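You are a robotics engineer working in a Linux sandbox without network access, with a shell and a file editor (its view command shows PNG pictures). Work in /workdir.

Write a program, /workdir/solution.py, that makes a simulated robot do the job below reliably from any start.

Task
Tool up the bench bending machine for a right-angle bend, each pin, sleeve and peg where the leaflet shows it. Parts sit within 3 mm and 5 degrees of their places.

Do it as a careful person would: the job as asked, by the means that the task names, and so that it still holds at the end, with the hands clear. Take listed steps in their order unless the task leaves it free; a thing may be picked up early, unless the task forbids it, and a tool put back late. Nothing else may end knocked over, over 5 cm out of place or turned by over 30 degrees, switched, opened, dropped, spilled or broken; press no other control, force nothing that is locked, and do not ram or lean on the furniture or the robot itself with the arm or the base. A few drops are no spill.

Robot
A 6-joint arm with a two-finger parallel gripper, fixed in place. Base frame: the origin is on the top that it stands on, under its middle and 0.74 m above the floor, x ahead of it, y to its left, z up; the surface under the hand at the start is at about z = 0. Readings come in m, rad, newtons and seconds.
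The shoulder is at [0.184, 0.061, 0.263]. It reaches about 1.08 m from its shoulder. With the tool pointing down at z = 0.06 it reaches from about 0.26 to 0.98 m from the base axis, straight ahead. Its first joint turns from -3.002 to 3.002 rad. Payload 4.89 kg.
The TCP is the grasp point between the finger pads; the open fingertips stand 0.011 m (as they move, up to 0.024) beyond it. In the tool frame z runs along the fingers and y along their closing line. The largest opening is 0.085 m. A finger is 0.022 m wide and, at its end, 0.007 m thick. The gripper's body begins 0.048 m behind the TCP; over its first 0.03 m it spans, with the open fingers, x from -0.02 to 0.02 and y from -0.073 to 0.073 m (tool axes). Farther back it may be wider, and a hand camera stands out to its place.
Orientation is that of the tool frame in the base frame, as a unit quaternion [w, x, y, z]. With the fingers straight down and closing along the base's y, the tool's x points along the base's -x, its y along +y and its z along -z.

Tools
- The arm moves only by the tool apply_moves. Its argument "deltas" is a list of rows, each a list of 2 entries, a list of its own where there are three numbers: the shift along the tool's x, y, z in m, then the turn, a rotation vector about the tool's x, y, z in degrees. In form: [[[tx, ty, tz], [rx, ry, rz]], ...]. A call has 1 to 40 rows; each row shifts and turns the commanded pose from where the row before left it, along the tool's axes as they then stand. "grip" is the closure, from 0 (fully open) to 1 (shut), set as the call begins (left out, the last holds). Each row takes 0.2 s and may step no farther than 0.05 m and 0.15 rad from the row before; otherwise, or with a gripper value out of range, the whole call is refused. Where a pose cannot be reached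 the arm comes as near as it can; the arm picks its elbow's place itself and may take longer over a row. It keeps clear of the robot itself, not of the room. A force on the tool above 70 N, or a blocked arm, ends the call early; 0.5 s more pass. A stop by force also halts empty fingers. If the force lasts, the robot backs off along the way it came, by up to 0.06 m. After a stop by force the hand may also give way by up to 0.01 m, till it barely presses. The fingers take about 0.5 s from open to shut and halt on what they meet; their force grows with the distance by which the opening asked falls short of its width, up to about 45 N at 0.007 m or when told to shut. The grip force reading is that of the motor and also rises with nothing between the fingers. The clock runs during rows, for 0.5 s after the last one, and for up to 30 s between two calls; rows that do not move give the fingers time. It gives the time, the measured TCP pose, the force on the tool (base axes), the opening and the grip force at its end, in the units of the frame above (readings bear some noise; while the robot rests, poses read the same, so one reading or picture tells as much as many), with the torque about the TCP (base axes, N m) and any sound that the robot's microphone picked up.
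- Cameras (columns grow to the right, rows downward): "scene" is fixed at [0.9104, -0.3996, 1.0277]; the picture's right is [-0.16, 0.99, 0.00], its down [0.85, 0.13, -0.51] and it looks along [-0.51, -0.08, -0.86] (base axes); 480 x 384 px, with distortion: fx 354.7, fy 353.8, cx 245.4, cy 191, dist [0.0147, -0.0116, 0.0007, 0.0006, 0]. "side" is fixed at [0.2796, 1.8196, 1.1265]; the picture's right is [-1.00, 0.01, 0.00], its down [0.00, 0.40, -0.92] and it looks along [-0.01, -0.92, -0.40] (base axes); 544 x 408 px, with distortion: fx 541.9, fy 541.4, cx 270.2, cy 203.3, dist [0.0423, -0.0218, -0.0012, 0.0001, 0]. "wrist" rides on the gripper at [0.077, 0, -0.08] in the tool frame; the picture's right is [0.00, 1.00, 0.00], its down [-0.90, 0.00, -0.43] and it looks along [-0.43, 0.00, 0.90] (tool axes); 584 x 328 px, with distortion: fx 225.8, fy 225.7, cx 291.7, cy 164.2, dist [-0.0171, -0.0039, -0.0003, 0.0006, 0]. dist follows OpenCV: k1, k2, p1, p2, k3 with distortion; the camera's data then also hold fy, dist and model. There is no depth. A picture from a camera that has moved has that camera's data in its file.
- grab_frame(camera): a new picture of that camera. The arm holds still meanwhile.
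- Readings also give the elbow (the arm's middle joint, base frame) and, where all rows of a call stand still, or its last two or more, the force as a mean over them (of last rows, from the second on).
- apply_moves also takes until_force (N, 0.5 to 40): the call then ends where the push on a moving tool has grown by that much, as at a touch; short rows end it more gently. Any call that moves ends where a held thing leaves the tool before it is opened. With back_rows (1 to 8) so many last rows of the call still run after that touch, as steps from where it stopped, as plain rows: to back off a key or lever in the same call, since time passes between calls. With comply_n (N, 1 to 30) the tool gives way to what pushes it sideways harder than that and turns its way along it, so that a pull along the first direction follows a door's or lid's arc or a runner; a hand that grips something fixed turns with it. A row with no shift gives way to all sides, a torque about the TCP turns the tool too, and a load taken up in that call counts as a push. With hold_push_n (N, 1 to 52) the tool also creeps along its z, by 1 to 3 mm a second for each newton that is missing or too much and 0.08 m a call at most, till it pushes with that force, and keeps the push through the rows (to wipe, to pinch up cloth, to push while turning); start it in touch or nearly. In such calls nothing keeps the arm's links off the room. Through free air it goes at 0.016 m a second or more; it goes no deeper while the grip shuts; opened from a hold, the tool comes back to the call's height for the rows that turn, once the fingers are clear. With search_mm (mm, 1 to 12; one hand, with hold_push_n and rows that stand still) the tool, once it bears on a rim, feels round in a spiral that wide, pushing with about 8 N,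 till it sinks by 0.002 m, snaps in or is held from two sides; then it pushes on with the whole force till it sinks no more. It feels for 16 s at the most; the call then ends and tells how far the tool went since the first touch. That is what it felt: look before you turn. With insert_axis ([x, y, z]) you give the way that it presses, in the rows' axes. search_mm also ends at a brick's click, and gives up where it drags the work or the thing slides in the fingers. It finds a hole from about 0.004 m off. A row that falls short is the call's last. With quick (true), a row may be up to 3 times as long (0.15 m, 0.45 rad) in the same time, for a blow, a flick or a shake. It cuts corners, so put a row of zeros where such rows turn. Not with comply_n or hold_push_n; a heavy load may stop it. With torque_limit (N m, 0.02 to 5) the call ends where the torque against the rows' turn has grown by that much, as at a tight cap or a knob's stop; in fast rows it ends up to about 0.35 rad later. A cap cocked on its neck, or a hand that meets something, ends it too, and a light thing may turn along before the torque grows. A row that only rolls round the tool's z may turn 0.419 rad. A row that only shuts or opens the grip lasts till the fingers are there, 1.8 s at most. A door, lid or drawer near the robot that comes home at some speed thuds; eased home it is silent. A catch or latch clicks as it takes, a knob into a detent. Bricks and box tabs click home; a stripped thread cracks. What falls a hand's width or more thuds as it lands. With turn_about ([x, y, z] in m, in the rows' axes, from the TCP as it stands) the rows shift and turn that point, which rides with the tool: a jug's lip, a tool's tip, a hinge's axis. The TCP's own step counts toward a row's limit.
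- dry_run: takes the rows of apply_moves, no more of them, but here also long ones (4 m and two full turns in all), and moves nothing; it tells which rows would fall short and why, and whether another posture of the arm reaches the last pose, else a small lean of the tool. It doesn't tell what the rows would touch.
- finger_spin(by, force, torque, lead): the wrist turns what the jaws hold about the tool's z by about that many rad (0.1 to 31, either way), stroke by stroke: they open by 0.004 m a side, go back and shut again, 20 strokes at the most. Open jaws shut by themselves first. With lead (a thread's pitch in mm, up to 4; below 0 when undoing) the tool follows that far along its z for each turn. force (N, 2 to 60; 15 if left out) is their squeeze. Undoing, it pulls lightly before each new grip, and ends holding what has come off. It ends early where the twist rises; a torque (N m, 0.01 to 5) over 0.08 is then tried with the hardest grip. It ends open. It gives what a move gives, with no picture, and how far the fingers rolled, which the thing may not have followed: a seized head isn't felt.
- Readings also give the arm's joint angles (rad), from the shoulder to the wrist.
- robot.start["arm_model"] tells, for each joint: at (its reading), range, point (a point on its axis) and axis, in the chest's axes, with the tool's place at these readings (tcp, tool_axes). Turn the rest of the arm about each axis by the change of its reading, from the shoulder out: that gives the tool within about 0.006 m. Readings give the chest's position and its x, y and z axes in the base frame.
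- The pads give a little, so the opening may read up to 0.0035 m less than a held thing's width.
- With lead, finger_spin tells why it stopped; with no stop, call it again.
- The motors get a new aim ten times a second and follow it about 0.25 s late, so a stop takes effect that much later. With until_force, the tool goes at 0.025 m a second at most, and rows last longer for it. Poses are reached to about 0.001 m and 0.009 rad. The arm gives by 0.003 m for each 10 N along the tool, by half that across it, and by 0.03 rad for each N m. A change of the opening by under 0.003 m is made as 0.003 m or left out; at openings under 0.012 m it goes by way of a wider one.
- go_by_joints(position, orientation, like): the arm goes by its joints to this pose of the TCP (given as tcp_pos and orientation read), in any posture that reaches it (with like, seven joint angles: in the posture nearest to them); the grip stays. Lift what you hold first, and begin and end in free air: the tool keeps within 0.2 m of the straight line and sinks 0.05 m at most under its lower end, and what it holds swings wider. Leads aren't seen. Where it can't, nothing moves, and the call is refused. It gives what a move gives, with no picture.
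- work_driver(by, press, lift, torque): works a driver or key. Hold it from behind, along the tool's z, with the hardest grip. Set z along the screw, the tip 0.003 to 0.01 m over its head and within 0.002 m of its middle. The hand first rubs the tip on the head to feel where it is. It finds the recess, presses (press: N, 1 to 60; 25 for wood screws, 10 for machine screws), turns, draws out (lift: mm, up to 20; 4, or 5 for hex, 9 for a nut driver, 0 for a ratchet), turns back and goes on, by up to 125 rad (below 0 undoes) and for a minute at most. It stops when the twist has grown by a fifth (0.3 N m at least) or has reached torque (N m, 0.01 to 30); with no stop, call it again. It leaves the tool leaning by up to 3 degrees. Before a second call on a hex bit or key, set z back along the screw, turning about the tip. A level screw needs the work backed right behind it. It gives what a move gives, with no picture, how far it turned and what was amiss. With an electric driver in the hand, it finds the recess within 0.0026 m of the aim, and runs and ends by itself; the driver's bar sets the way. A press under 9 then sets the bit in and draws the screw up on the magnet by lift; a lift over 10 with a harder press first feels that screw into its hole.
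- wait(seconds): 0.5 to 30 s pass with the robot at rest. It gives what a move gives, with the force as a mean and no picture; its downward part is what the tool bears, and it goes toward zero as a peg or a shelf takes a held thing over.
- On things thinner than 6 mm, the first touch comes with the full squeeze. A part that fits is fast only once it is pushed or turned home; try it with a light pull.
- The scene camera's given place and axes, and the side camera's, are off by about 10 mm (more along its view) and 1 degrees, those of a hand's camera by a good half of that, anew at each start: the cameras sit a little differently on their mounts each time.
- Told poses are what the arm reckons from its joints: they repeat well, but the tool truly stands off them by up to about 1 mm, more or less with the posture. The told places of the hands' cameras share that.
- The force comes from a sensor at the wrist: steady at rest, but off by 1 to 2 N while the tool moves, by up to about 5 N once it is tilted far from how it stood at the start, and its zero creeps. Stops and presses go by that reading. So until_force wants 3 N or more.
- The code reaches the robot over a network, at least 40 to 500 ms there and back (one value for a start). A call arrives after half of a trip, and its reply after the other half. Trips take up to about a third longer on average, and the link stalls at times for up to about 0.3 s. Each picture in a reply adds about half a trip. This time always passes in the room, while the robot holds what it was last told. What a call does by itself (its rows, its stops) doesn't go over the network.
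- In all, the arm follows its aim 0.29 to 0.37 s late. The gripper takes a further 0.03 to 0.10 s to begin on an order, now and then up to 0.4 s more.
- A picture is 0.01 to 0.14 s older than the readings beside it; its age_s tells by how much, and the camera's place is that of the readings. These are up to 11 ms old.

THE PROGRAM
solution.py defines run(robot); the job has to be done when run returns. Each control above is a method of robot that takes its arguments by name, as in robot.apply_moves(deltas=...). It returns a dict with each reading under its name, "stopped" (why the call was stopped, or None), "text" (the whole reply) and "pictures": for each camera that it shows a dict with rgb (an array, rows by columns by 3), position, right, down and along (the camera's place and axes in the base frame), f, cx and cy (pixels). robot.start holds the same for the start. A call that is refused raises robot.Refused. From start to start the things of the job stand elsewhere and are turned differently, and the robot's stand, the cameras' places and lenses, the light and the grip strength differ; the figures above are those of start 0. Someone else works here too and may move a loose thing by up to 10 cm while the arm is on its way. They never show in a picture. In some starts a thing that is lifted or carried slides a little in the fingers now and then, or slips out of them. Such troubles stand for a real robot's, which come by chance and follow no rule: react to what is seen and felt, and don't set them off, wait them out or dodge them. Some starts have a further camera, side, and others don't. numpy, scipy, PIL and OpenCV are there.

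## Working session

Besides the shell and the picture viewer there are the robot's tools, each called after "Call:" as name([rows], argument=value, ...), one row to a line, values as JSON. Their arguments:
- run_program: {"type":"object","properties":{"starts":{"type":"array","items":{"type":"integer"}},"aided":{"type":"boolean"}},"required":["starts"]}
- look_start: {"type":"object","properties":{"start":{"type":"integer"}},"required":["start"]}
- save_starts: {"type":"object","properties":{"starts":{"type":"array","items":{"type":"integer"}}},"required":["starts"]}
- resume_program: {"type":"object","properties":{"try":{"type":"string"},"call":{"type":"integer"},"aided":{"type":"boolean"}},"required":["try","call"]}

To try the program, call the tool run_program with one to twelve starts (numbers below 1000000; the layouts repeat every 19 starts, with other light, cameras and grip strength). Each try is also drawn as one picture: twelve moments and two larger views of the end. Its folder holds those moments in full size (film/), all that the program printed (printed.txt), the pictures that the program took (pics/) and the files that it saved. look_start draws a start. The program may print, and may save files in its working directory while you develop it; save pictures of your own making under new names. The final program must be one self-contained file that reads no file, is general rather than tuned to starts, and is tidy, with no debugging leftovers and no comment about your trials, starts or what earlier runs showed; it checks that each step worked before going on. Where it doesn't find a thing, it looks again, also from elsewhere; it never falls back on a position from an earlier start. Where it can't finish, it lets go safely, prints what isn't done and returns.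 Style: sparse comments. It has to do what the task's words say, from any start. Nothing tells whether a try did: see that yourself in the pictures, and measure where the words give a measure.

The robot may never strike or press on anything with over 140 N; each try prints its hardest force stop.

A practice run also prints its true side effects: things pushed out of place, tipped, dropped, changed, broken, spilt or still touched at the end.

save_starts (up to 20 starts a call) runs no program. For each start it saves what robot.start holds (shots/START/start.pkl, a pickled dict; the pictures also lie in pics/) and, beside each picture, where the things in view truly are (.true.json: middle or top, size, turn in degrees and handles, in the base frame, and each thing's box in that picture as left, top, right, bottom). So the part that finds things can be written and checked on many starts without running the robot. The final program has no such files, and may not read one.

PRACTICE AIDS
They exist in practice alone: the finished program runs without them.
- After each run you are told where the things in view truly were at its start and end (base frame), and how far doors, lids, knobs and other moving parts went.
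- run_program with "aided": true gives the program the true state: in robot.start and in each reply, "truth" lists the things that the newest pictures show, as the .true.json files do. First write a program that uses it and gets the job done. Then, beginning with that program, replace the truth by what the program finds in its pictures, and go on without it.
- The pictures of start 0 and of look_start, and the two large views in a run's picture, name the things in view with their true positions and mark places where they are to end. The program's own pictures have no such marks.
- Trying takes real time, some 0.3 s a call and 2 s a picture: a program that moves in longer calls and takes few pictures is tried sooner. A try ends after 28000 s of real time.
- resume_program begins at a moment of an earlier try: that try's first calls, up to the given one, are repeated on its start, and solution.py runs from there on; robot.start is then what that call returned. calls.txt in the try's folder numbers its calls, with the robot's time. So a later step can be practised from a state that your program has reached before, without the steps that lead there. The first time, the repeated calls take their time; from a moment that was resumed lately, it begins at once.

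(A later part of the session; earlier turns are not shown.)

```bash
cd /workdir && wc -l src/*.py dev/*.py && cat src/00_head.py src/10_arm.py
```

```text
   80 src/00_head.py
  131 src/10_arm.py
  160 src/20_world.py
  207 src/25_grasp.py
  158 src/30_camera.py
   85 src/50_robot.py
  222 src/60_job.py
   43 dev/base.py
   40 dev/cam.py
   42 dev/col.py
   19 dev/feas.py
   34 dev/findm.py
   21 dev/fit.py
   53 dev/fit2.py
   23 dev/fit3.py
   64 dev/geo.py
   36 dev/kin.py
   50 dev/leafs.py
   40 dev/lib.py
   15 dev/mont.py
   12 dev/recal.py
   76 dev/t_aided.py
   13 dev/t_survey.py
   21 dev/x1.py
   28 dev/x2.py
   20 dev/x3.py
   54 dev/x4.py
   29 dev/x5.py
   30 dev/x6.py
 1806 total
"""Tool up the bench bending machine for a 90 degree bend, as its leaflet shows."""
import copy
import heapq
import itertools
from collections import namedtuple

import cv2
import numpy as np
from scipy.ndimage import map_coordinates
from scipy.optimize import least_squares, minimize
from scipy.spatial.transform import Rotation

# The machine, in its own frame: origin under the turntable, y towards the angle labels.
TOP = 0.072
HOLE_DEPTH = 0.030
HOLES = np.array(
    [(x, y, 0.0117) for x in (-0.058, 0, 0.058) for y in (-0.058, 0, 0.058)]
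    + [(x, y, 0.0117) for x in (-0.138, 0.138) for y in (0.074, 0.030, -0.014, -0.058, -0.102)]
    + [(0.114 * np.cos(a), 0.114 * np.sin(a), 0.005) for a in np.radians([45, 90, 135])])
CENTRE, FRONT_RIGHT, LEFT_RAIL, RIGHT_ANGLE = (0, 0), (0.058, -0.058), (-0.138, -0.058), (0, 0.114)

UP = np.array([0.0, 0.0, 1.0])
DOWN = np.diag([-1.0, 1.0, -1.0])
X, Y, Z = 0, 1, 2


class Trouble(Exception):
    """A step did not work out."""


def norm(v):
    return np.sqrt(np.einsum('...i,...i', v, v))


def unit(v):
    v = np.asarray(v, float)
    return v / norm(v)[..., None]


def rot(axis, angle):
    angle = np.asarray(angle, float)
    i, j = (axis + 1) % 3, (axis + 2) % 3
    m = np.zeros(angle.shape + (3, 3))
    m[..., axis, axis] = 1
    m[..., i, i] = m[..., j, j] = np.cos(angle)
    m[..., j, i] = np.sin(angle)
    m[..., i, j] = -np.sin(angle)
    return m


def apply(m, v):
    return np.einsum('...ij,...j->...i', m, v)


def turn(rotvec):
    return cv2.Rodrigues(np.asarray(rotvec, float))[0]


def turn_between(a, b):
    return Rotation.from_matrix(a.T @ b).as_rotvec()


def tool_axes(yaw, lean=0.0, roll=0.0):
    """Fingers down and closing level; a positive lean raises the camera's side."""
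    return rot(Z, yaw) @ DOWN @ rot(Y, -np.asarray(lean)) @ rot(X, roll)


class Frame:
    """A place and heading on the bench."""

    def __init__(self, x, y, yaw):
        self.origin, self.yaw, self.axes = np.array([x, y, 0.0]), yaw, rot(Z, yaw)

    def world(self, points):
        return np.asarray(points, float) @ self.axes.T + self.origin

    def local(self, points):
        return (np.asarray(points, float) - self.origin) @ self.axes


# ---------------------------------------------------------------- the arm's geometry

AXIS = np.array([0.06, 0.0, 0.263])
UPPER, FORE, SIDE, WRIST, HAND = 0.425, 0.392, 0.134, 0.100, 0.242
LOW = np.array([-2.92, -1.6, 0.35, -1.1, -2.8, -2.98])
HIGH = np.array([2.92, 1.9, 2.82, 4.7, 2.8, 2.98])
MAST = np.array([-0.0709, -0.1679])
OPEN = 0.085


def planar(u, v, h):
    return np.stack(np.broadcast_arrays(u, v, h), -1)


def joints_of(q):
    """Elbow, wrist and the wrist link's direction, in the arm's own plane."""
    pitch = q[..., 1] + q[..., 2]
    elbow = UPPER * planar(np.sin(q[..., 1]), 0, np.cos(q[..., 1]))
    wrist = elbow + FORE * planar(np.sin(pitch), 0, np.cos(pitch))
    return elbow, wrist, pitch - q[..., 3]


def forward(q):
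    _, wrist, phi = joints_of(q)
    swing = rot(Z, q[..., 0])
    axes = swing @ rot(Y, phi) @ rot(X, np.pi / 2 - q[..., 4]) @ rot(Z, -q[..., 5]) @ DOWN
    centre = wrist + planar(WRIST * np.cos(phi), SIDE, -WRIST * np.sin(phi))
    return AXIS + apply(swing, centre) + HAND * axes[..., 2], axes


def inverse(p, axes, flip=False):
    """Elbow-up joint angles; NaN where the pose is out of range."""
    w = p - HAND * axes[..., 2] - AXIS
    with np.errstate(invalid='ignore'):
        reach = np.sqrt(w[..., 0] ** 2 + w[..., 1] ** 2 - SIDE ** 2)
        q1 = np.arctan2(w[..., 1], w[..., 0]) - np.arctan2(SIDE, reach)
        m = rot(Z, -q1) @ axes @ DOWN
        bend = np.arcsin(np.clip(-m[..., 1, 2], -1, 1))
        phi = np.arctan2(m[..., 0, 2], m[..., 2, 2])
        bend, phi = np.where(flip, np.pi - bend, bend), np.where(flip, phi + np.pi, phi)
        n = rot(X, -bend) @ rot(Y, -phi) @ m
        u, h = reach - WRIST * np.cos(phi), w[..., 2] + WRIST * np.sin(phi)
        q3 = np.arccos((u * u + h * h - UPPER ** 2 - FORE ** 2) / (2 * UPPER * FORE))
        q2 = np.arctan2(u, h) - np.arctan2(FORE * np.sin(q3), UPPER + FORE * np.cos(q3))
        q4 = (q2 + q3 - phi + 1.34) % (2 * np.pi) - 1.34
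        q = np.stack([q1, q2, q3, q4, np.pi / 2 - bend, -np.arctan2(n[..., 1, 0], n[..., 0, 0])], -1)
        good = np.all((q >= LOW) & (q <= HIGH), -1) & (np.abs(np.sin(q[..., 4])) > 0.25)
    return np.where(good[..., None], q, np.nan)


def tip_reach(opening):
    return 0.0105 + 0.0571 * (np.sqrt(1 - ((opening / 2 - 0.005) / 0.0571) ** 2) - 0.754)


def hand_balls(opening):
    """Balls (x, y, z, r) that cover the gripper and its camera, in the tool frame."""
    e, h = tip_reach(opening), opening / 2
    side = [(x, h + 0.004, e - 0.004, 0.004) for x in (-0.007, 0, 0.007)]
    side += [(x, h + 0.005, e - 0.012, 0.005) for x in (-0.006, 0.006)]
    side += [(x, h + y, e - 0.001, 0.001) for x in (-0.01, 0.01) for y in (0.001, 0.006)]
    for y, z, r in [(h + 0.007, e - 0.022, 0.007), (h + 0.008, e - 0.033, 0.008), (h + 0.017, e - 0.052, 0.014),
                    (h / 2 + 0.038, e / 2 - 0.068, 0.015), (0.057, -0.085, 0.016), (h / 2 + 0.008, -0.058, 0.014)]:
        side += [(-0.005, y, z, r), (0.005, y, z, r)]
    side += [(0, 0.02, -0.075, 0.026), (-0.042, 0.008, -0.092, 0.018), (-0.042, 0.008, -0.113, 0.018)]
    middle = [(0, 0, z, 0.041) for z in np.arange(-0.11, -0.27, -0.03)]
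    middle += [(0.085, 0, -0.1, 0.028), (0.055, 0, -0.115, 0.016)]
    return np.array(side + [(x, -y, z, r) for x, y, z, r in side] + middle)


def string_of(a, b, count):
    return a[..., None, :] + (b - a)[..., None, :] * np.linspace(0, 1, count)[:, None]


ARM_RADII = np.repeat([0.052, 0.06, 0.042, 0.044, 0.044], [8, 3, 11, 4, 4])


def arm_balls(q):
    """Centres of the balls that cover upper arm, elbow, forearm and the two wrist links."""
    elbow, wrist, phi = joints_of(q)
    v, link = np.array([0, 1.0, 0]), planar(np.cos(phi), 0, -np.sin(phi))
    balls = np.concatenate([
        string_of(0 * elbow + 0.138 * v, elbow + 0.138 * v, 8),
        string_of(elbow + 0.02 * v, elbow + 0.147 * v, 3),
        string_of(elbow + 0.007 * v, wrist + 0.007 * v, 11),
        string_of(wrist - 0.013 * v, wrist + SIDE * v, 4),
        string_of(wrist + SIDE * v - 0.01 * link, wrist + SIDE * v + 0.11 * link, 4)], -2)
    return apply(rot(Z, q[..., :1]), balls) + AXIS


def box_gap(points, low, high):
    d = np.maximum(np.asarray(low) - points, points - np.asarray(high))
    return norm(np.maximum(d, 0)) + np.minimum(d.max(-1), 0)


def rod_gap(points, a, b):
    along, off = b - a, points - a
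    t = np.clip(np.einsum('...i,...i', off, along) / (norm(along) ** 2 + 1e-12), 0, 1)
    return norm(off - t[..., None] * along)


def plate_gap(points):
    slab = box_gap(points, (-0.12, -0.215, 0.057), (0.15, 0.11, 0.104))
    return np.minimum(slab, np.maximum(norm(points[..., :2]) - 0.125, points[..., 2] - 0.06))


def mast_gap(q):
    """How far the two long links stay from the camera mast, seen from above."""
    elbow, wrist, _ = joints_of(q)
    mast = apply(rot(Z, -q[..., 0]), np.r_[MAST, 0] - AXIS * [1, 1, 0])
    e, f = elbow[..., 0], (wrist - elbow)[..., 0] / FORE
    gaps = [rod_gap(mast, planar(0 * e, 0.138, 0), planar(e, 0.138, 0)) - 0.0279,
            rod_gap(mast, planar(e + 0.03 * f, 0.007, 0), planar(e + 0.36 * f, 0.007, 0)) - 0.0256]
    for s, v, r in [(0, 0.155, 0.08), (-0.0171, 0.0522, 0.0781), (0.0528, 0.035, 0.0755),
                    (0.3269, 0.0293, 0.0779), (0.4035, 0.0055, 0.0402)]:
        gaps.append(norm(mast - planar(e + s * f, v, 0)) - r)
    return np.min(gaps, 0) - 0.03


def self_gap(q, arm, hand, radii):
    """Clearance, beyond what the controller insists on, between the robot's own parts."""
    points, r = np.concatenate([arm[:, 22:], hand], 1), np.r_[ARM_RADII[22:], radii]
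    v = rot(Z, q[:, :1])[..., 1]
    column = rod_gap(points, AXIS - 0.16 * UP, AXIS + 0.02 * UP) - 0.082
    shoulder = rod_gap(points, AXIS + 0.038 * v, AXIS + 0.158 * v) - 0.082
    upper = rod_gap(points, arm[:, :1], arm[:, 7:8]) - 0.068
    mast = norm(points[..., :2] - MAST) - 0.055
    near = (np.min([column, shoulder, upper, mast], 0) - r).min(1)
    fore = (rod_gap(hand, arm[:, 11:12], arm[:, 21:22]) - 0.055 - radii).min(1)
    return np.min([near, fore, mast_gap(q) - 0.005], 0)
```

```bash
cd /workdir && cat src/20_world.py src/25_grasp.py
```

```text
# ---------------------------------------------------------------- the bench and what is on it

# Each kind of part as a stack of cylinders (from, to, radius) along its axis, and its bore.
Kind = namedtuple('Kind', 'name stack bore')
PIN = Kind('pin', ((-0.039, 0.039, 0.010),), 0)
STOP = Kind('stop sleeve', ((-0.019, 0.019, 0.019),), 0.011)
ROLLER = Kind('bright roller', ((-0.015, 0.015, 0.019),), 0.011)
FORMER = Kind('large former', ((-0.015, 0.015, 0.029),), 0.011)
PEG = Kind('angle peg', ((-0.024, -0.002, 0.004), (-0.002, 0.005, 0.008), (0.005, 0.024, 0.011)), 0)

# One quarter of the machine: top, roller, base and foot.
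MACHINE_BOXES = [((-1, -1, 0), (0.161, 0.131, TOP)), ((-1, -1, 0), (0.188, 0.119, TOP)),
                 ((-1, -1, 0), (0.188, 0.135, 0.044)), ((0.1, 0.084, 0), (0.213, 0.114, 0.016))]
BENCH = ((-0.62, -0.39), (0.6, 0.3))
HOLDER = ((-0.052, -0.054, 0), (0.052, 0.054, 0.028))
LEAFLET = (0.21, 0.193, 0.265)


class Part:
    def __init__(self, kind, centre, axis=UP):
        self.kind, self.centre, self.axis = kind, np.array(centre, float), unit(axis)
        self.half, self.radius = kind.stack[-1][1:]

    def gap(self, points):
        off = points - self.centre
        along = off @ self.axis
        across = np.sqrt(np.maximum(norm(off) ** 2 - along ** 2, 0))
        gaps = []
        for low, high, radius in self.kind.stack:
            a, b = np.maximum(low - along, along - high), across - radius
            gaps.append(np.hypot(np.maximum(a, 0), np.maximum(b, 0)) + np.minimum(np.maximum(a, b), 0))
        return np.min(gaps, 0)

    def balls(self):
        """Small balls just inside the outline."""
        u = unit(np.cross(self.axis, np.eye(3)[np.argmin(np.abs(self.axis))]))
        angles = np.linspace(0, 2 * np.pi, 12 if self.kind.bore else 4, endpoint=False)[:, None]
        ring, r = np.cos(angles) * u + np.sin(angles) * np.cross(self.axis, u), 0.004
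        rings = [self.centre + s * self.axis + (radius - r) * ring for low, high, radius in self.kind.stack
                 for s in np.linspace(low + r, high - r, 2 + int((high - low) / 0.02))]
        return np.c_[np.vstack(rings), np.full(len(rings) * len(ring), r)]

    def moved(self, p, axes):
        return Part(self.kind, axes @ self.centre + p, axes @ self.axis)

    def seen_from(self, p, axes):
        return self.moved(-axes.T @ p, axes.T)


class World:
    def __init__(self, machine):
        self.machine, self.holder, self.leaflet = machine, None, None
        self.parts = []
        self.ceiling = LEAFLET[2]  # until the bench is surveyed, everything below counts as taken

    def without(self, part):
        other = copy.copy(self)
        other.parts = [each for each in self.parts if each is not part]
        return other

    def including(self, part):
        other = self.without(part)
        other.parts.append(part)
        return other

    def machine_gap(self, points):
        local = np.abs(self.machine.local(points))
        return np.min([box_gap(local, *box) for box in MACHINE_BOXES], 0)

    def leaflet_gap(self, points):
        x, y, z = np.moveaxis(self.leaflet.local(points), -1, 0)
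        outside = np.stack([np.abs(x) - LEAFLET[0], np.maximum(0.5 * z - 0.866 * y, y - LEAFLET[1]), z - LEAFLET[2]], -1)
        return np.maximum(norm(np.maximum(outside, 0)) * (outside.max(-1) > 0), outside.max(-1)) - 0.004

    def gap(self, points, skip=None):
        """Distance from points to the nearest thing that must not be touched."""
        local = self.machine.local(points)
        gaps = np.min([points[..., 2] - self.ceiling, 0.38 - local[..., 1], local[..., 0] + 0.64], 0)
        things = [(self.machine.origin, 0.25, self.machine_gap), (np.zeros(3), 0.29, lambda at: plate_gap(at) - 0.003)]
        things += [(part.centre, 0.04, part.gap) for part in self.parts if part is not skip]
        if self.holder:
            things.append((self.holder.origin, 0.08, lambda at: box_gap(self.holder.local(at), *HOLDER)))
        if self.leaflet:
            things.append((self.leaflet.world([0, 0.1, 0.1]), 0.29, self.leaflet_gap))
        for centre, size, gap in things:
            near = norm(points - centre) < size + 0.1
            if near.any():
                gaps[near] = np.minimum(gaps[near], gap(points[near]))
        return gaps

    def clearance(self, q, opening, held=None, skip=None):
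        """For each posture, the hand's clearance; the arm is given more room."""
        q = np.atleast_2d(q)
        out, good = np.full(len(q), -1.0), ~np.isnan(q[:, 0])
        q = q[good]
        if not len(q):
            return out
        p, axes = forward(q)
        balls = hand_balls(opening)
        count = len(balls)
        if held:
            balls = np.vstack([balls, held.balls()])
        arm, hand = arm_balls(q), np.einsum('nij,kj->nki', axes, balls[:, :3]) + p[:, None]
        gaps = np.minimum((self.gap(hand, skip) - balls[:, 3]).min(1, initial=1),
                          (self.gap(arm[:, 11:]) - ARM_RADII[11:] - 0.01).min(1, initial=1))
        own = self_gap(q, arm, hand[:, :count], balls[:count, 3])
        out[good] = np.where(own < 0, np.minimum(gaps, own), gaps)
        return out


def between(a, b, step=0.02):
    """Postures on the straight way from a to b."""
    count = int(np.abs((b - a) * [1, 1, 0.8, 0.5, 0.4, 0.2]).sum() * 0.6 / step) + 2
    return np.linspace(a, b, count)


def find_path(start, goal, free, rng):
    """Postures joined by free straight ways: two random trees, then shortcuts."""
    def clear(a, b):
        return free(between(a, b)).all()

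    if clear(start, goal):
        return [start, goal]
    trees = [[(start, None)], [(goal, None)]]
    low, high = np.minimum(start, goal), np.maximum(start, goal)
    for attempt in range(600):
        spread = min(0.25 + attempt / 150, 1.2)
        aim = np.clip(rng.uniform(low - spread, high + spread), LOW, HIGH)
        ends = []
        for tree in trees[::1 - 2 * (attempt % 2)]:
            nearest = int(np.argmin(norm((np.array([node for node, _ in tree]) - aim) * [1, 1, 1, 0.6, 0.6, 0.3])))
            way = between(tree[nearest][0], aim)
            reached = np.argmin(np.r_[free(way), False])
            whole = reached == len(way)
            if not whole and reached < 4:
                break
            aim = way[-1 if whole else reached - 2]
            tree.append((aim, nearest))
            ends.append(whole)
        if len(ends) == 2 and ends[1]:
            break
    else:
        return None
    halves = []
    for tree in trees:
        half, index = [], len(tree) - 1
        while index is not None:
            node, index = tree[index]
            half.append(node)
        halves.append(half)
    path = halves[0][::-1] + halves[1][1:]
    for _ in range(40):
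        i, j = sorted(rng.choice(len(path) - 1, 2, replace=False)) if len(path) > 2 else (0, 0)
        a, b = (path[k] + rng.choice([0, rng.random(), 1]) * (path[k + 1] - path[k]) for k in (i, j))
        if i < j and clear(a, b):
            path = path[:i + 1] + [a, b] + path[j + 1:]
            path = [node for k, node in enumerate(path) if k == 0 or norm(node - path[k - 1]) > 1e-9]
    return path


# ---------------------------------------------------------------- grasps

# way: tool poses from free air to the grasp or place; entry: the posture at its beginning.
Grasp = namedtuple('Grasp', 'cost way entry width held')
Place = namedtuple('Place', 'cost way entry width short')
PAD_WIDTH, PAD_LENGTH = 0.022, 0.0375
HEADROOM = 0.09
TIP_ROOM = 0.009 * UP  # heights are well known, so fingertips may come close to what lies under them


def purchase(held):
    """Length of the line along which the pads bear on a part, given in the tool frame."""
    low, high, radius = held.kind.stack[-1]
    line = held.centre + np.arange(low + 0.001, high - 0.0009, 0.001)[:, None] * held.axis
    behind = tip_reach(2 * radius) - line[:, 2]
    return 0.001 * np.sum((np.abs(line[:, 0]) < PAD_WIDTH / 2) & (behind > 0) & (behind < PAD_LENGTH))


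def lowest(p, axes, opening, held=None):
    balls = np.vstack([hand_balls(opening)] + ([held.balls()] if held else []))
    return p[..., 2] + (axes[..., 2, :] @ balls[:, :3].T - balls[:, 3]).min(-1)


def way_clearance(world, ways, axes, flip, opening, skip=None):
    """Least clearance along each of the polylines, which the tool follows without turning."""
    line = np.concatenate([string_of(ways[:, k], ways[:, k + 1], int(norm(ways[:, k] - ways[:, k + 1]).max(initial=0) / 0.012) + 2)
                           for k in range(ways.shape[1] - 1)], 1)
    q = inverse(line, np.broadcast_to(axes[:, None], line.shape + (3,)), np.reshape(flip, (-1, 1)))
    smooth = np.abs(np.diff(q, axis=1)).max((1, 2)) < 0.3
    room = np.full(len(ways), -1.0)
    room[smooth] = world.clearance(q[smooth].reshape(-1, 6), opening, skip=skip).reshape(-1, line.shape[1]).min(1)
    return room


def comes_free(world, part, shifts):
    """Whether the part, shifted from shifts[:, 1] on to shifts[:, 0], runs into nothing."""
    balls = part.balls()
    gaps = (world.gap(string_of(shifts[:, 1], shifts[:, 0], 12)[:, :, None] + balls[:, :3], part) - balls[:, 3]).min(-1)
    return gaps.min(1) > np.minimum(gaps[:, 0] - 0.0005, 0.001)


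def strain(q):
    """Cost of awkward postures."""
    near_limit = 0.15 * np.maximum(np.abs(q[..., 5]) - 2, 0) + 0.5 * np.maximum(0.6 - np.abs(np.sin(q[..., 4])), 0)
    return near_limit + 0.3 * np.maximum(0.9 - q[..., 2], 0) + 0.5 * (q[..., 4] < 0)


def shortfall(clearance):
    return 1.5 * np.clip(1 - clearance / 0.012, 0, 1) ** 2


def holds(part, axes):
    """A few distinct ways for the part to lie between the pads: (cost, part in the tool frame)."""
    low, high, radius = part.kind.stack[-1]
    axis = axes.T @ part.axis
    across, hand = np.cross(axis, [0, 1, 0]), hand_balls(2 * radius)
    hand = hand[hand[:, 2] < -0.04]
    ranked = []
    for along, off in itertools.product(np.arange(high + 0.018, max(low, high - 0.05) - 0.012, -0.003), np.arange(-0.018, 0.019, 0.002)):
        held = Part(part.kind, [0, 0, 0.007] - along * axis - off * across, axis)
        bearing = purchase(held)
        if bearing > 0.0085:
            cost = 2.5 * max(1 - bearing / min(high - low - 0.001, 0.03), 0) ** 2 + 25 * abs(off) + 2 * (high - along)
            ranked.append((cost, along, off, held))
    floor, chosen = lowest(np.zeros(3), axes, 2 * radius), []
    for cost, along, off, held in sorted(ranked, key=lambda hold: hold[0]):
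        if (floor + (part.centre - axes @ held.centre)[2] > 0.002 and len(chosen) < 8
                and all(norm(held.centre - other.centre) > 0.0045 for _, other in chosen)
                and (held.gap(hand[:, :3]) - hand[:, 3]).min() > 0.004):
            chosen.append((cost, held))
    return chosen


def grasps(world, part, price, flips, lift):
    """Yields ways to take a part, best first; price is that of the part's axis in the tool frame."""
    if abs(part.axis[2]) > 0.7:
        headings = [np.radians(np.arange(0, 360, 7.5))]
    else:
        headings = np.arctan2(part.axis[1], part.axis[0]) + np.array([[0], [np.pi]])
    options = []
    for yaws, lean in itertools.product(headings, np.radians(np.arange(-60, 68, 7.5))):
        axes = tool_axes(yaws[0], lean)
        extra = price(axes.T @ part.axis) + 0.5 * abs(lean)
        if np.isfinite(extra):
            options += [(cost + extra, yaw, lean, flip, held) for cost, held in holds(part, axes) for yaw in yaws for flip in flips]
    if not options:
        return
    cost, yaw, lean, flip, held = map(np.array, zip(*options))
    axes, shut = tool_axes(yaw, lean), 2 * part.radius
    p = part.centre - apply(axes, np.array([h.centre for h in held]))
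    cost = cost + strain(inverse(p, axes, flip))
    order, found = np.argsort(cost)[:np.isfinite(cost).sum()], []
    while len(order) or found:
        if found and (not len(order) or found[0].cost < cost[order[0]]):
            yield found.pop(0)
            continue
        chunk, order = order[:120], order[120:]
        chunk = chunk[world.clearance(inverse(p[chunk], axes[chunk], flip[chunk]), shut, skip=part) > 0.001]
        for spare, extra in ((0.024, 0), (0.012, 0.25)):
            width = min(shut + spare, OPEN)
            k = chunk[world.clearance(inverse(p[chunk], axes[chunk], flip[chunk]), width, skip=part) > 0.0015]
            for penalty, share, slant in ((0, 1, 0), (0.05, 1, 1), (0.1, 1, 0.5), (0.4, 0.5, 0), (0.45, 0.5, 1), (0.5, 0.5, 0.5)):
                raised, back = p[k] + lift * UP, unit((1 - slant) * UP - slant * axes[k, :, 2])
                rise = share * np.maximum(HEADROOM - lowest(raised, axes[k], width), 0.04) / np.maximum(back[:, 2], 0.6)
                ways = np.stack([raised + back * rise[:, None], raised, p[k]], 1)
                good = (way_clearance(world, ways, axes[k], flip[k], width, part) > 0.0015) & comes_free(world, part, ways - p[k, None])
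                ways, done, k = ways[good], k[good], k[~good]
                tight = shortfall(way_clearance(world, ways[:, ::2] + TIP_ROOM, axes[done], flip[done], width, part))
                found += [Grasp(cost[i] + extra + penalty + more, [(point, axes[i]) for point in way],
                                inverse(way[0], axes[i], flip[i]), width, held[i]) for i, way, more in zip(done, ways, tight)]
        found.sort(key=lambda grasp: grasp.cost)


def places(world, held, goal, depth, near, skip=None):
    """Ways to set a held part down as goal, turned any way about the vertical; best first."""
    across = unit(np.cross(held.axis, [0, 1, 0]))
    own = np.c_[across, np.cross(held.axis, across), held.axis]
    spins = rot(Z, np.radians(np.arange(0, 360, 10)))
    if abs(goal.axis[2]) > 0.7:
        axes = spins @ np.diag([1, 1, 1] if goal.axis[2] > 0 else [1, -1, -1]) @ own.T
    else:
        axes = np.vstack([spins @ rot(Y, np.pi / 2) @ rot(Z, spin) for spin in (0, np.pi)]) @ own.T
    shut, flip = 2 * held.radius, near[4] < 0
    width = min(shut + 0.014, OPEN)
    p = goal.centre - axes @ held.centre
    short = np.maximum((TOP if depth else 0) + 0.0015 - lowest(p, axes, shut), 0)
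    ways = p[:, None] + planar(depth + 0.03, depth + 0.008, short)[..., None] * UP
    room = np.minimum(way_clearance(world, ways[:, ::2], axes, flip, width, skip),
                      world.clearance(inverse(ways[:, 2], axes, flip), shut, skip=skip))
    entries = inverse(ways[:, 0], axes, flip)
    cost = strain(entries) + shortfall(world.clearance(inverse(ways[:, 2] + TIP_ROOM, axes, flip), width, skip=skip)) + 0.1 * norm(entries - near) + 150 * short
    return [Place(cost[k], [(point, axes[k]) for point in ways[k]], entries[k], width, short[k])
            for k in np.argsort(cost) if room[k] > 0.0003 and short[k] < 0.006]


def plan_transfer(world, part, goal, depth, skip=None, flips=(False, True)):
    """Yields pairs of grasp and place that bring a part to its goal."""
    def price(axis):
        lean = np.arctan2(axis[0], -axis[2])
        if goal.axis[2] < -0.7:
            lean = np.arctan2(-axis[0], axis[2])
        elif goal.axis[2] < 0.7:
            lean = -abs(abs(lean) - np.pi / 2)
        return 0.4 * abs(lean) + 0.5 * lean ** 2 if -0.95 < lean < 1.2 else np.inf

    boxed = world.holder and box_gap(world.holder.local(part.centre - part.half * UP), *HOLDER) < 0.012
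    rest = world.without(part)
    ends = (1, -1) if part.kind is not PEG and abs(part.axis[2]) < 0.7 else (1,)
    twins = [Part(part.kind, part.centre, end * part.axis) for end in ends]
    streams = [grasps(rest.including(twin), twin, price, flips, 0.032 if boxed and abs(part.axis[2]) > 0.7 else 0.005) for twin in twins]
    known, pairs = {}, []
    for grasp in heapq.merge(*streams, key=lambda grasp: grasp.cost):
        while pairs and pairs[0][0] < grasp.cost + 0.3:
            yield pairs.pop(0)
        key = id(grasp.held), grasp.entry[4] < 0
        if known.get(key, True):
            known[key] = options = places(rest, grasp.held, goal, depth, grasp.entry, skip)
            pairs += [(grasp.cost + place.cost, grasp, place) for place in options[:1]]
            pairs.sort(key=lambda pair: pair[0])
    yield from pairs


def free_spots(world, part):
    """Places on the bench with room all round, nearest and roomiest first."""
    (x0, y0), (x1, y1) = BENCH
    spots = world.machine.world(planar(np.arange(x0 + 0.1, x1 - 0.1, 0.02), np.arange(y0 + 0.13, y1, 0.02)[:, None], 0.012).reshape(-1, 3))
    rest = world.without(part)
    rest.ceiling = -1
    worth = np.minimum(rest.gap(spots), 0.1) - 0.08 * norm(spots - part.centre) - 0.2 * np.maximum(abs(norm(spots - AXIS) - 0.62) - 0.1, 0)
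    for _ in range(4):
        best = spots[np.argmax(worth)]
        yield best * [1, 1, 0]
        worth[norm(spots - best) < 0.07] = -1


def plan_steps(world, part, goal, depth, skip=None):
    """Yields (goal, grasp, place) for the next transfer: straight to the goal, or first to a free spot."""
    fallback = []
    for cost, grasp, place in itertools.islice(plan_transfer(world, part, goal, depth, skip), 6):
        if cost < 3.5:
            yield goal, grasp, place
        else:
            fallback.append((cost, goal, grasp, place))
    stances = [(UP, part.half)] if part.kind is not PEG else []
    if part.axis[2] < 0.7 or part.kind is PEG:
        stances.append(((1, 0, 0), part.radius))
    if part.axis[2] < -0.7:
        stances.append((-UP, part.half))
    rest = world.without(part)
    for (axis, height), spot in itertools.product(stances, free_spots(world, part)):
        stop = Part(part.kind, spot + height * UP, axis)
        for _, grasp, _ in itertools.islice(plan_transfer(world, part, stop, 0), 1):
            tried = []
            for place in places(rest, grasp.held, stop, 0, grasp.entry):
                left = grasp.held.moved(place.way[-1][0] - place.short * UP, place.way[-1][1])
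                if any(left.axis @ other > 0.4 for other in tried):
                    continue
                tried.append(left.axis)
                onward = next(plan_transfer(rest.including(left), left, goal, depth, skip), (np.inf,))[0]
                if onward < 2.1 or left.axis[2] < -0.7:
                    yield left, grasp, place
                elif np.isfinite(onward):
                    fallback.append((onward + 2, left, grasp, place))
    for _, *step in sorted(fallback, key=lambda step: step[0]):
        yield step
```

```bash
cd /workdir && cat src/30_camera.py src/50_robot.py
```

```text
# ---------------------------------------------------------------- pictures

CAMERA_PLACE = np.array([0.077, 0.0, -0.08])
CAMERA_AXES = np.array([[0, 1, 0], unit([-0.903, 0, -0.43]), unit([-0.43, 0, 0.903])]).T


class View:
    """A picture and where it was taken from; mount is the correction to the told place."""

    def __init__(self, picture):
        self.rgb = np.asarray(picture['rgb'])
        self.size = np.array(self.rgb.shape[1::-1])
        u, _, v = np.linalg.svd(np.array([picture['right'], picture['down'], picture['along']], float).T)
        self.told = np.array(picture['position'], float), u @ v
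        self.focal = np.array([picture['f'], picture.get('fy', picture['f'])])
        self.middle = np.array([picture['cx'], picture['cy']])
        self.dist = np.array(picture.get('dist', np.zeros(5)), float)
        self.usable = np.ones(self.rgb.shape[:2], np.uint8)
        self.q = None
        self.mount(np.zeros(6))

    def mount(self, correction):
        (p, axes), self.correction = self.told, correction
        self.p, self.axes = p + axes @ correction[:3], axes @ turn(correction[3:])

    def lens(self, local):
        """Pixels of points given in the camera's axes."""
        x, y = np.moveaxis(local[..., :2] / np.maximum(local[..., 2:], 1e-4), -1, 0)
        k1, k2, p1, p2, k3 = self.dist
        r2 = np.minimum(x * x + y * y, 2.5)
        gain = 1 + r2 * (k1 + r2 * (k2 + r2 * k3))
        bent = np.stack([x * gain + 2 * p1 * x * y + p2 * (r2 + 2 * x * x),
                         y * gain + 2 * p2 * x * y + p1 * (r2 + 2 * y * y)], -1)
        return bent * self.focal + self.middle

    def project(self, points):
        return self.lens((np.asarray(points, float) - self.p) @ self.axes)

    def shows(self, pixels):
        u, v = np.moveaxis(np.clip(np.rint(pixels), 0, self.size - 1).astype(int), -1, 0)
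        return (self.usable[v, u] > 0) & np.all((pixels > 1) & (pixels < self.size - 2), -1)

    def mask_hand(self, opening):
        balls = hand_balls(opening)
        local = ((balls[:, :3] - CAMERA_PLACE) @ CAMERA_AXES - self.correction[:3]) @ turn(self.correction[3:])
        rim = unit(np.array(list(itertools.product((-1, 0.01, 1), repeat=3))))
        self.usable[:] = 1
        for side, (low, high) in itertools.product((1, -1), ((-0.025, 1), (-0.045, -0.005), (-0.08, -0.025))):
            pick = (balls[:, 1] * side > 0) & (balls[:, 2] > low) & (balls[:, 2] < high)
            outline = self.lens(local[pick, None] + rim * (balls[pick, 3] + 0.002)[:, None, None])
            cv2.fillConvexPoly(self.usable, cv2.convexHull(np.int32(np.clip(outline, -2e3, 2e3)).reshape(-1, 2)), 0)

    def sample(self, image, points):
        pixels = self.project(points).astype(np.float32)
        return cv2.remap(image, pixels[..., 0], pixels[..., 1], cv2.INTER_LINEAR, borderMode=cv2.BORDER_REPLICATE)


def grid(centre, span, step, z):
    ticks = np.arange(-span, span + step / 2, step)
    return planar(centre[0] + ticks, centre[1] + ticks[:, None], z)


def machine_drawing(step):
    x, y = np.meshgrid(np.arange(-0.16, 0.1601, 0.001), np.arange(-0.13, 0.1301, 0.001))
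    image = np.full(x.shape + (3,), (205, 160, 90), np.float32)
    image[np.abs(x) > 0.117] = 125, 110, 98
    image[np.hypot(x, y) < 0.1015] = 30, 25, 20
    image[np.hypot(x, y) < 0.0995] = 165, 145, 122
    for hx, hy, radius in HOLES:
        image[np.hypot(x - hx, y - hy) < radius] = 35, 33, 32
    for lx, ly in ((-0.098, 0.102), (0.024, 0.119), (0.098, 0.102)):
        image[(np.abs(x - lx) < 0.014) & (np.abs(y - ly) < 0.007)] = 215, 210, 205
    return cv2.resize(image, (round(0.32 / step), round(0.26 / step)), interpolation=cv2.INTER_AREA)


def warmth_and_detail(image):
    image = image.astype(np.float32) + 8
    light = np.log(image.sum(2))
    return (cv2.GaussianBlur((image[..., 0] - image[..., 2]) / image.sum(2), (0, 0), 0.7),
            cv2.GaussianBlur(light, (0, 0), 0.7) - cv2.GaussianBlur(light, (0, 0), 3.5))


def match_machine(view, centre, span, step, yaws):
    """Best match of the machine's top in a picture: (score, frame)."""
    points = grid(centre, span, step, TOP)
    n = len(points)
    flat = view.sample(view.rgb, points)
    flat[~view.shows(view.project(points))] = np.median(view.rgb, (0, 1))
    grain = np.random.default_rng(0).normal(0, 0.002, (n, n)).astype(np.float32)
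    pairs = list(zip(warmth_and_detail(flat), warmth_and_detail(machine_drawing(step))))
    best = (-1, None)
    for yaw in yaws:
        spin = cv2.getRotationMatrix2D((n / 2, n / 2), np.degrees(yaw), 1)
        scores = sum(cv2.matchTemplate(cv2.warpAffine(seen, spin, (n, n)) + grain, drawn, cv2.TM_CCOEFF_NORMED)
                     for seen, drawn in pairs) / 2
        _, score, _, corner = cv2.minMaxLoc(scores)
        if score > best[0]:
            middle = np.array(corner) + (np.array(pairs[0][1].shape[::-1]) - 1) / 2
            x, y = cv2.invertAffineTransform(spin) @ np.r_[middle, 1] * step + points[0, 0, :2]
            best = score, Frame(x, y, yaw)
    return best


def find_hole(view, light, centre, radius, span=0.004):
    """Middle of a dark hole in the machine's top near centre, from its rim; None if unclear."""
    angles = np.linspace(0, 2 * np.pi, 36, endpoint=False)
    spokes, rows = planar(np.cos(angles), np.sin(angles), 0), np.arange(36)
    basis = np.c_[spokes[:, :2], np.ones(36)]
    for _ in range(3):
        steps = radius + np.linspace(-min(span, radius), span, 41)
        pixels = view.project(centre + spokes[:, None] * steps[:, None])
        if not view.shows(pixels).all():
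            return None
        slope = np.gradient(map_coordinates(light, [pixels[..., 1], pixels[..., 0]], order=3, prefilter=False), axis=1)
        peak = np.clip(slope.argmax(1), 1, 39)
        a, b, c = (slope[rows, peak + k] for k in (-1, 0, 1))
        rim = steps[peak] + np.clip(0.5 * (a - c) / (a - 2 * b + c - 1e-12), -1, 1) * (steps[1] - steps[0])
        weight = np.ones(36)
        for _ in range(5):
            fit = np.linalg.lstsq(basis * weight[:, None], rim * weight, rcond=None)[0]
            miss = rim - basis @ fit
            weight = 1 / np.sqrt(1 + (miss / 0.0003) ** 2)
        centre, span = centre + [fit[0], fit[1], 0], 0.003
    if np.percentile(np.abs(miss), 85) < 0.0005 and abs(fit[2] - radius) < 0.0012:
        return centre


def sight_holes(view, machine, holes):
    """(place in the machine, pixel) for each of the holes that the picture shows clearly."""
    light = (view.rgb[..., :2].mean(2, dtype=np.float32) / 255) ** 2.2
    local = planar(holes[:, 0], holes[:, 1], TOP)
    places = machine.world(local)
    fair = view.shows(view.project(places)) & (norm(places - view.p) < 0.55) & (unit(view.p - places)[:, 2] > 0.6)
    if fair.sum() < 4:
        return []
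    angles = np.linspace(0, 2 * np.pi, 12, endpoint=False)
    rims = planar(np.cos(angles), np.sin(angles), 0) * holes[fair, 2, None, None]
    shifts = grid((0, 0), 0.018, 0.0015, 0).reshape(-1, 1, 3)
    inner, outer = (view.sample(np.sqrt(light), (places[fair, None] + k * rims).reshape(-1, 3) + shifts) for k in (0.7, 1.3))
    shift = shifts[np.argmax((outer - inner).sum(1)), 0]
    found = [(at, find_hole(view, light, place + shift, radius))
             for at, place, radius in zip(local[fair], places[fair], holes[fair, 2])]
    return [(at, view.project(centre)) for at, centre in found if centre is not None]


def calibrate(sightings, machine, mount):
    """The machine's place and the hand camera's mount that explain the holes seen."""
    def misses(x):
        frame, out = Frame(*x[6:9]), [x[:3] / 0.03, x[3:6] / 0.06, x[9:] / 0.002]
        for view, holes, pixels in sightings:
            view.mount(x[:6])
            out.append((view.project(frame.world(holes) + x[9] * UP) - pixels).ravel())
        return np.concatenate(out)

    fit = least_squares(misses, np.r_[mount, machine.origin[:2], machine.yaw, 0], x_scale=0.001, loss='soft_l1', f_scale=0.3)
    return Frame(*fit.x[6:9]), fit.x[:6], np.median(np.abs(misses(fit.x)[7:]))


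# ---------------------------------------------------------------- driving the robot

STILL = [[0, 0, 0], [0, 0, 0]]


class Arm:
    """Keeps track of the commanded pose, from which the rows of a move count."""

    def __init__(self, robot):
        self.robot = robot
        self.read(robot.start)
        self.aim = self.p, self.axes

    def read(self, reply):
        w, x, y, z = reply['orientation']
        self.p, self.axes = np.array(reply['tcp_pos'], float), Rotation.from_quat([x, y, z, w]).as_matrix()
        self.q = np.delete(np.array(reply['joint angles'], float), 2)
        self.opening, self.force = float(reply['opening']), np.array(reply['contact_force'], float)
        self.stopped, self.text = reply['stopped'], reply['text']

    def rows(self, poses, step, swing):
        rows, (p, axes) = [], self.aim
        for next_p, next_axes in poses:
            rotvec = turn_between(axes, next_axes)
            count = int(max(norm(next_p - p) / step, norm(rotvec) / swing)) + 1
            for k in range(count):
                shift = (axes @ turn(rotvec * k / count)).T @ (next_p - p) / count
                rows.append([shift.tolist(), np.degrees(rotvec / count).tolist()])
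            p, axes = next_p, next_axes
        return rows

    def reaches(self, poses):
        rows = self.rows(poses, 0.3, 0.6)
        return len(rows) > 40 or 'fall short' not in self.robot.dry_run(deltas=rows)['text']

    def follow(self, poses, step=0.045, swing=0.14, **options):
        """Runs through the poses; False if the arm stopped or fell short."""
        rows = self.rows(poses, step, swing)
        for first in range(0, len(rows), 40):
            self.read(self.robot.apply_moves(deltas=rows[first:first + 40], **options))
            if self.stopped or 'out of reach' in self.text:
                self.aim = self.p, self.axes
                return False
        self.aim = poses[-1]
        if norm(self.p - self.aim[0]) > 0.0025 or norm(turn_between(self.axes, self.aim[1])) > 0.015:
            self.aim = self.p, self.axes
        return True

    def line(self, p, axes=None, step=0.02, **options):
        return self.follow([(np.array(p, float), self.aim[1] if axes is None else axes)], step, 0.08, **options)

    def settle(self, p, axes, point):
        """Nudges the aim until a point that rides with the tool is where the pose would put it."""
        for _ in range(3):
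            miss = p + axes @ point - self.p - self.axes @ point
            if norm(miss) < 0.0004 or not self.line(self.aim[0] + 0.7 * miss):
                break

    def grip(self, width):
        self.read(self.robot.apply_moves(deltas=[STILL], grip=float(np.clip(1 - width / OPEN, 0, 1))))

    def press(self, force, **options):
        """Pushes straight down, whichever way the hand leans."""
        self.read(self.robot.apply_moves(deltas=[STILL] * 8, hold_push_n=force, insert_axis=(-self.axes[2]).tolist(), **options))
        self.aim = self.p, self.axes

    def swing(self, q):
        p, axes = forward(q)
        x, y, z, w = Rotation.from_matrix(axes).as_quat().tolist()
        self.read(self.robot.go_by_joints(position=p.tolist(), orientation=[w, x, y, z], like=np.insert(q, 2, 0).tolist()))
        self.aim = (p, axes) if norm(self.p - p) < 0.0025 else (self.p, self.axes)


def poses_along(a, b, step=0.04, swing=0.12):
    """Tool poses on the straight way between two postures, one to a row, easing in and out."""
    q = np.linspace(a, b, 60)
    p, axes = forward(q)
    turns = Rotation.from_matrix(np.swapaxes(axes[:-1], 1, 2) @ axes[1:]).magnitude()
    effort = np.r_[0, np.cumsum(np.max([norm(np.diff(p, axis=0)) / step, turns / swing,
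                                        np.abs(np.diff(q, axis=0)).max(1) / 0.16], 0))]
    paces = np.r_[0.4, np.ones(int(effort[-1])), 0.4]
    share = np.interp(np.cumsum(paces) / paces.sum() * effort[-1], effort, np.linspace(0, 1, 60))
    return list(zip(*forward(a + share[:, None] * (b - a))))
```

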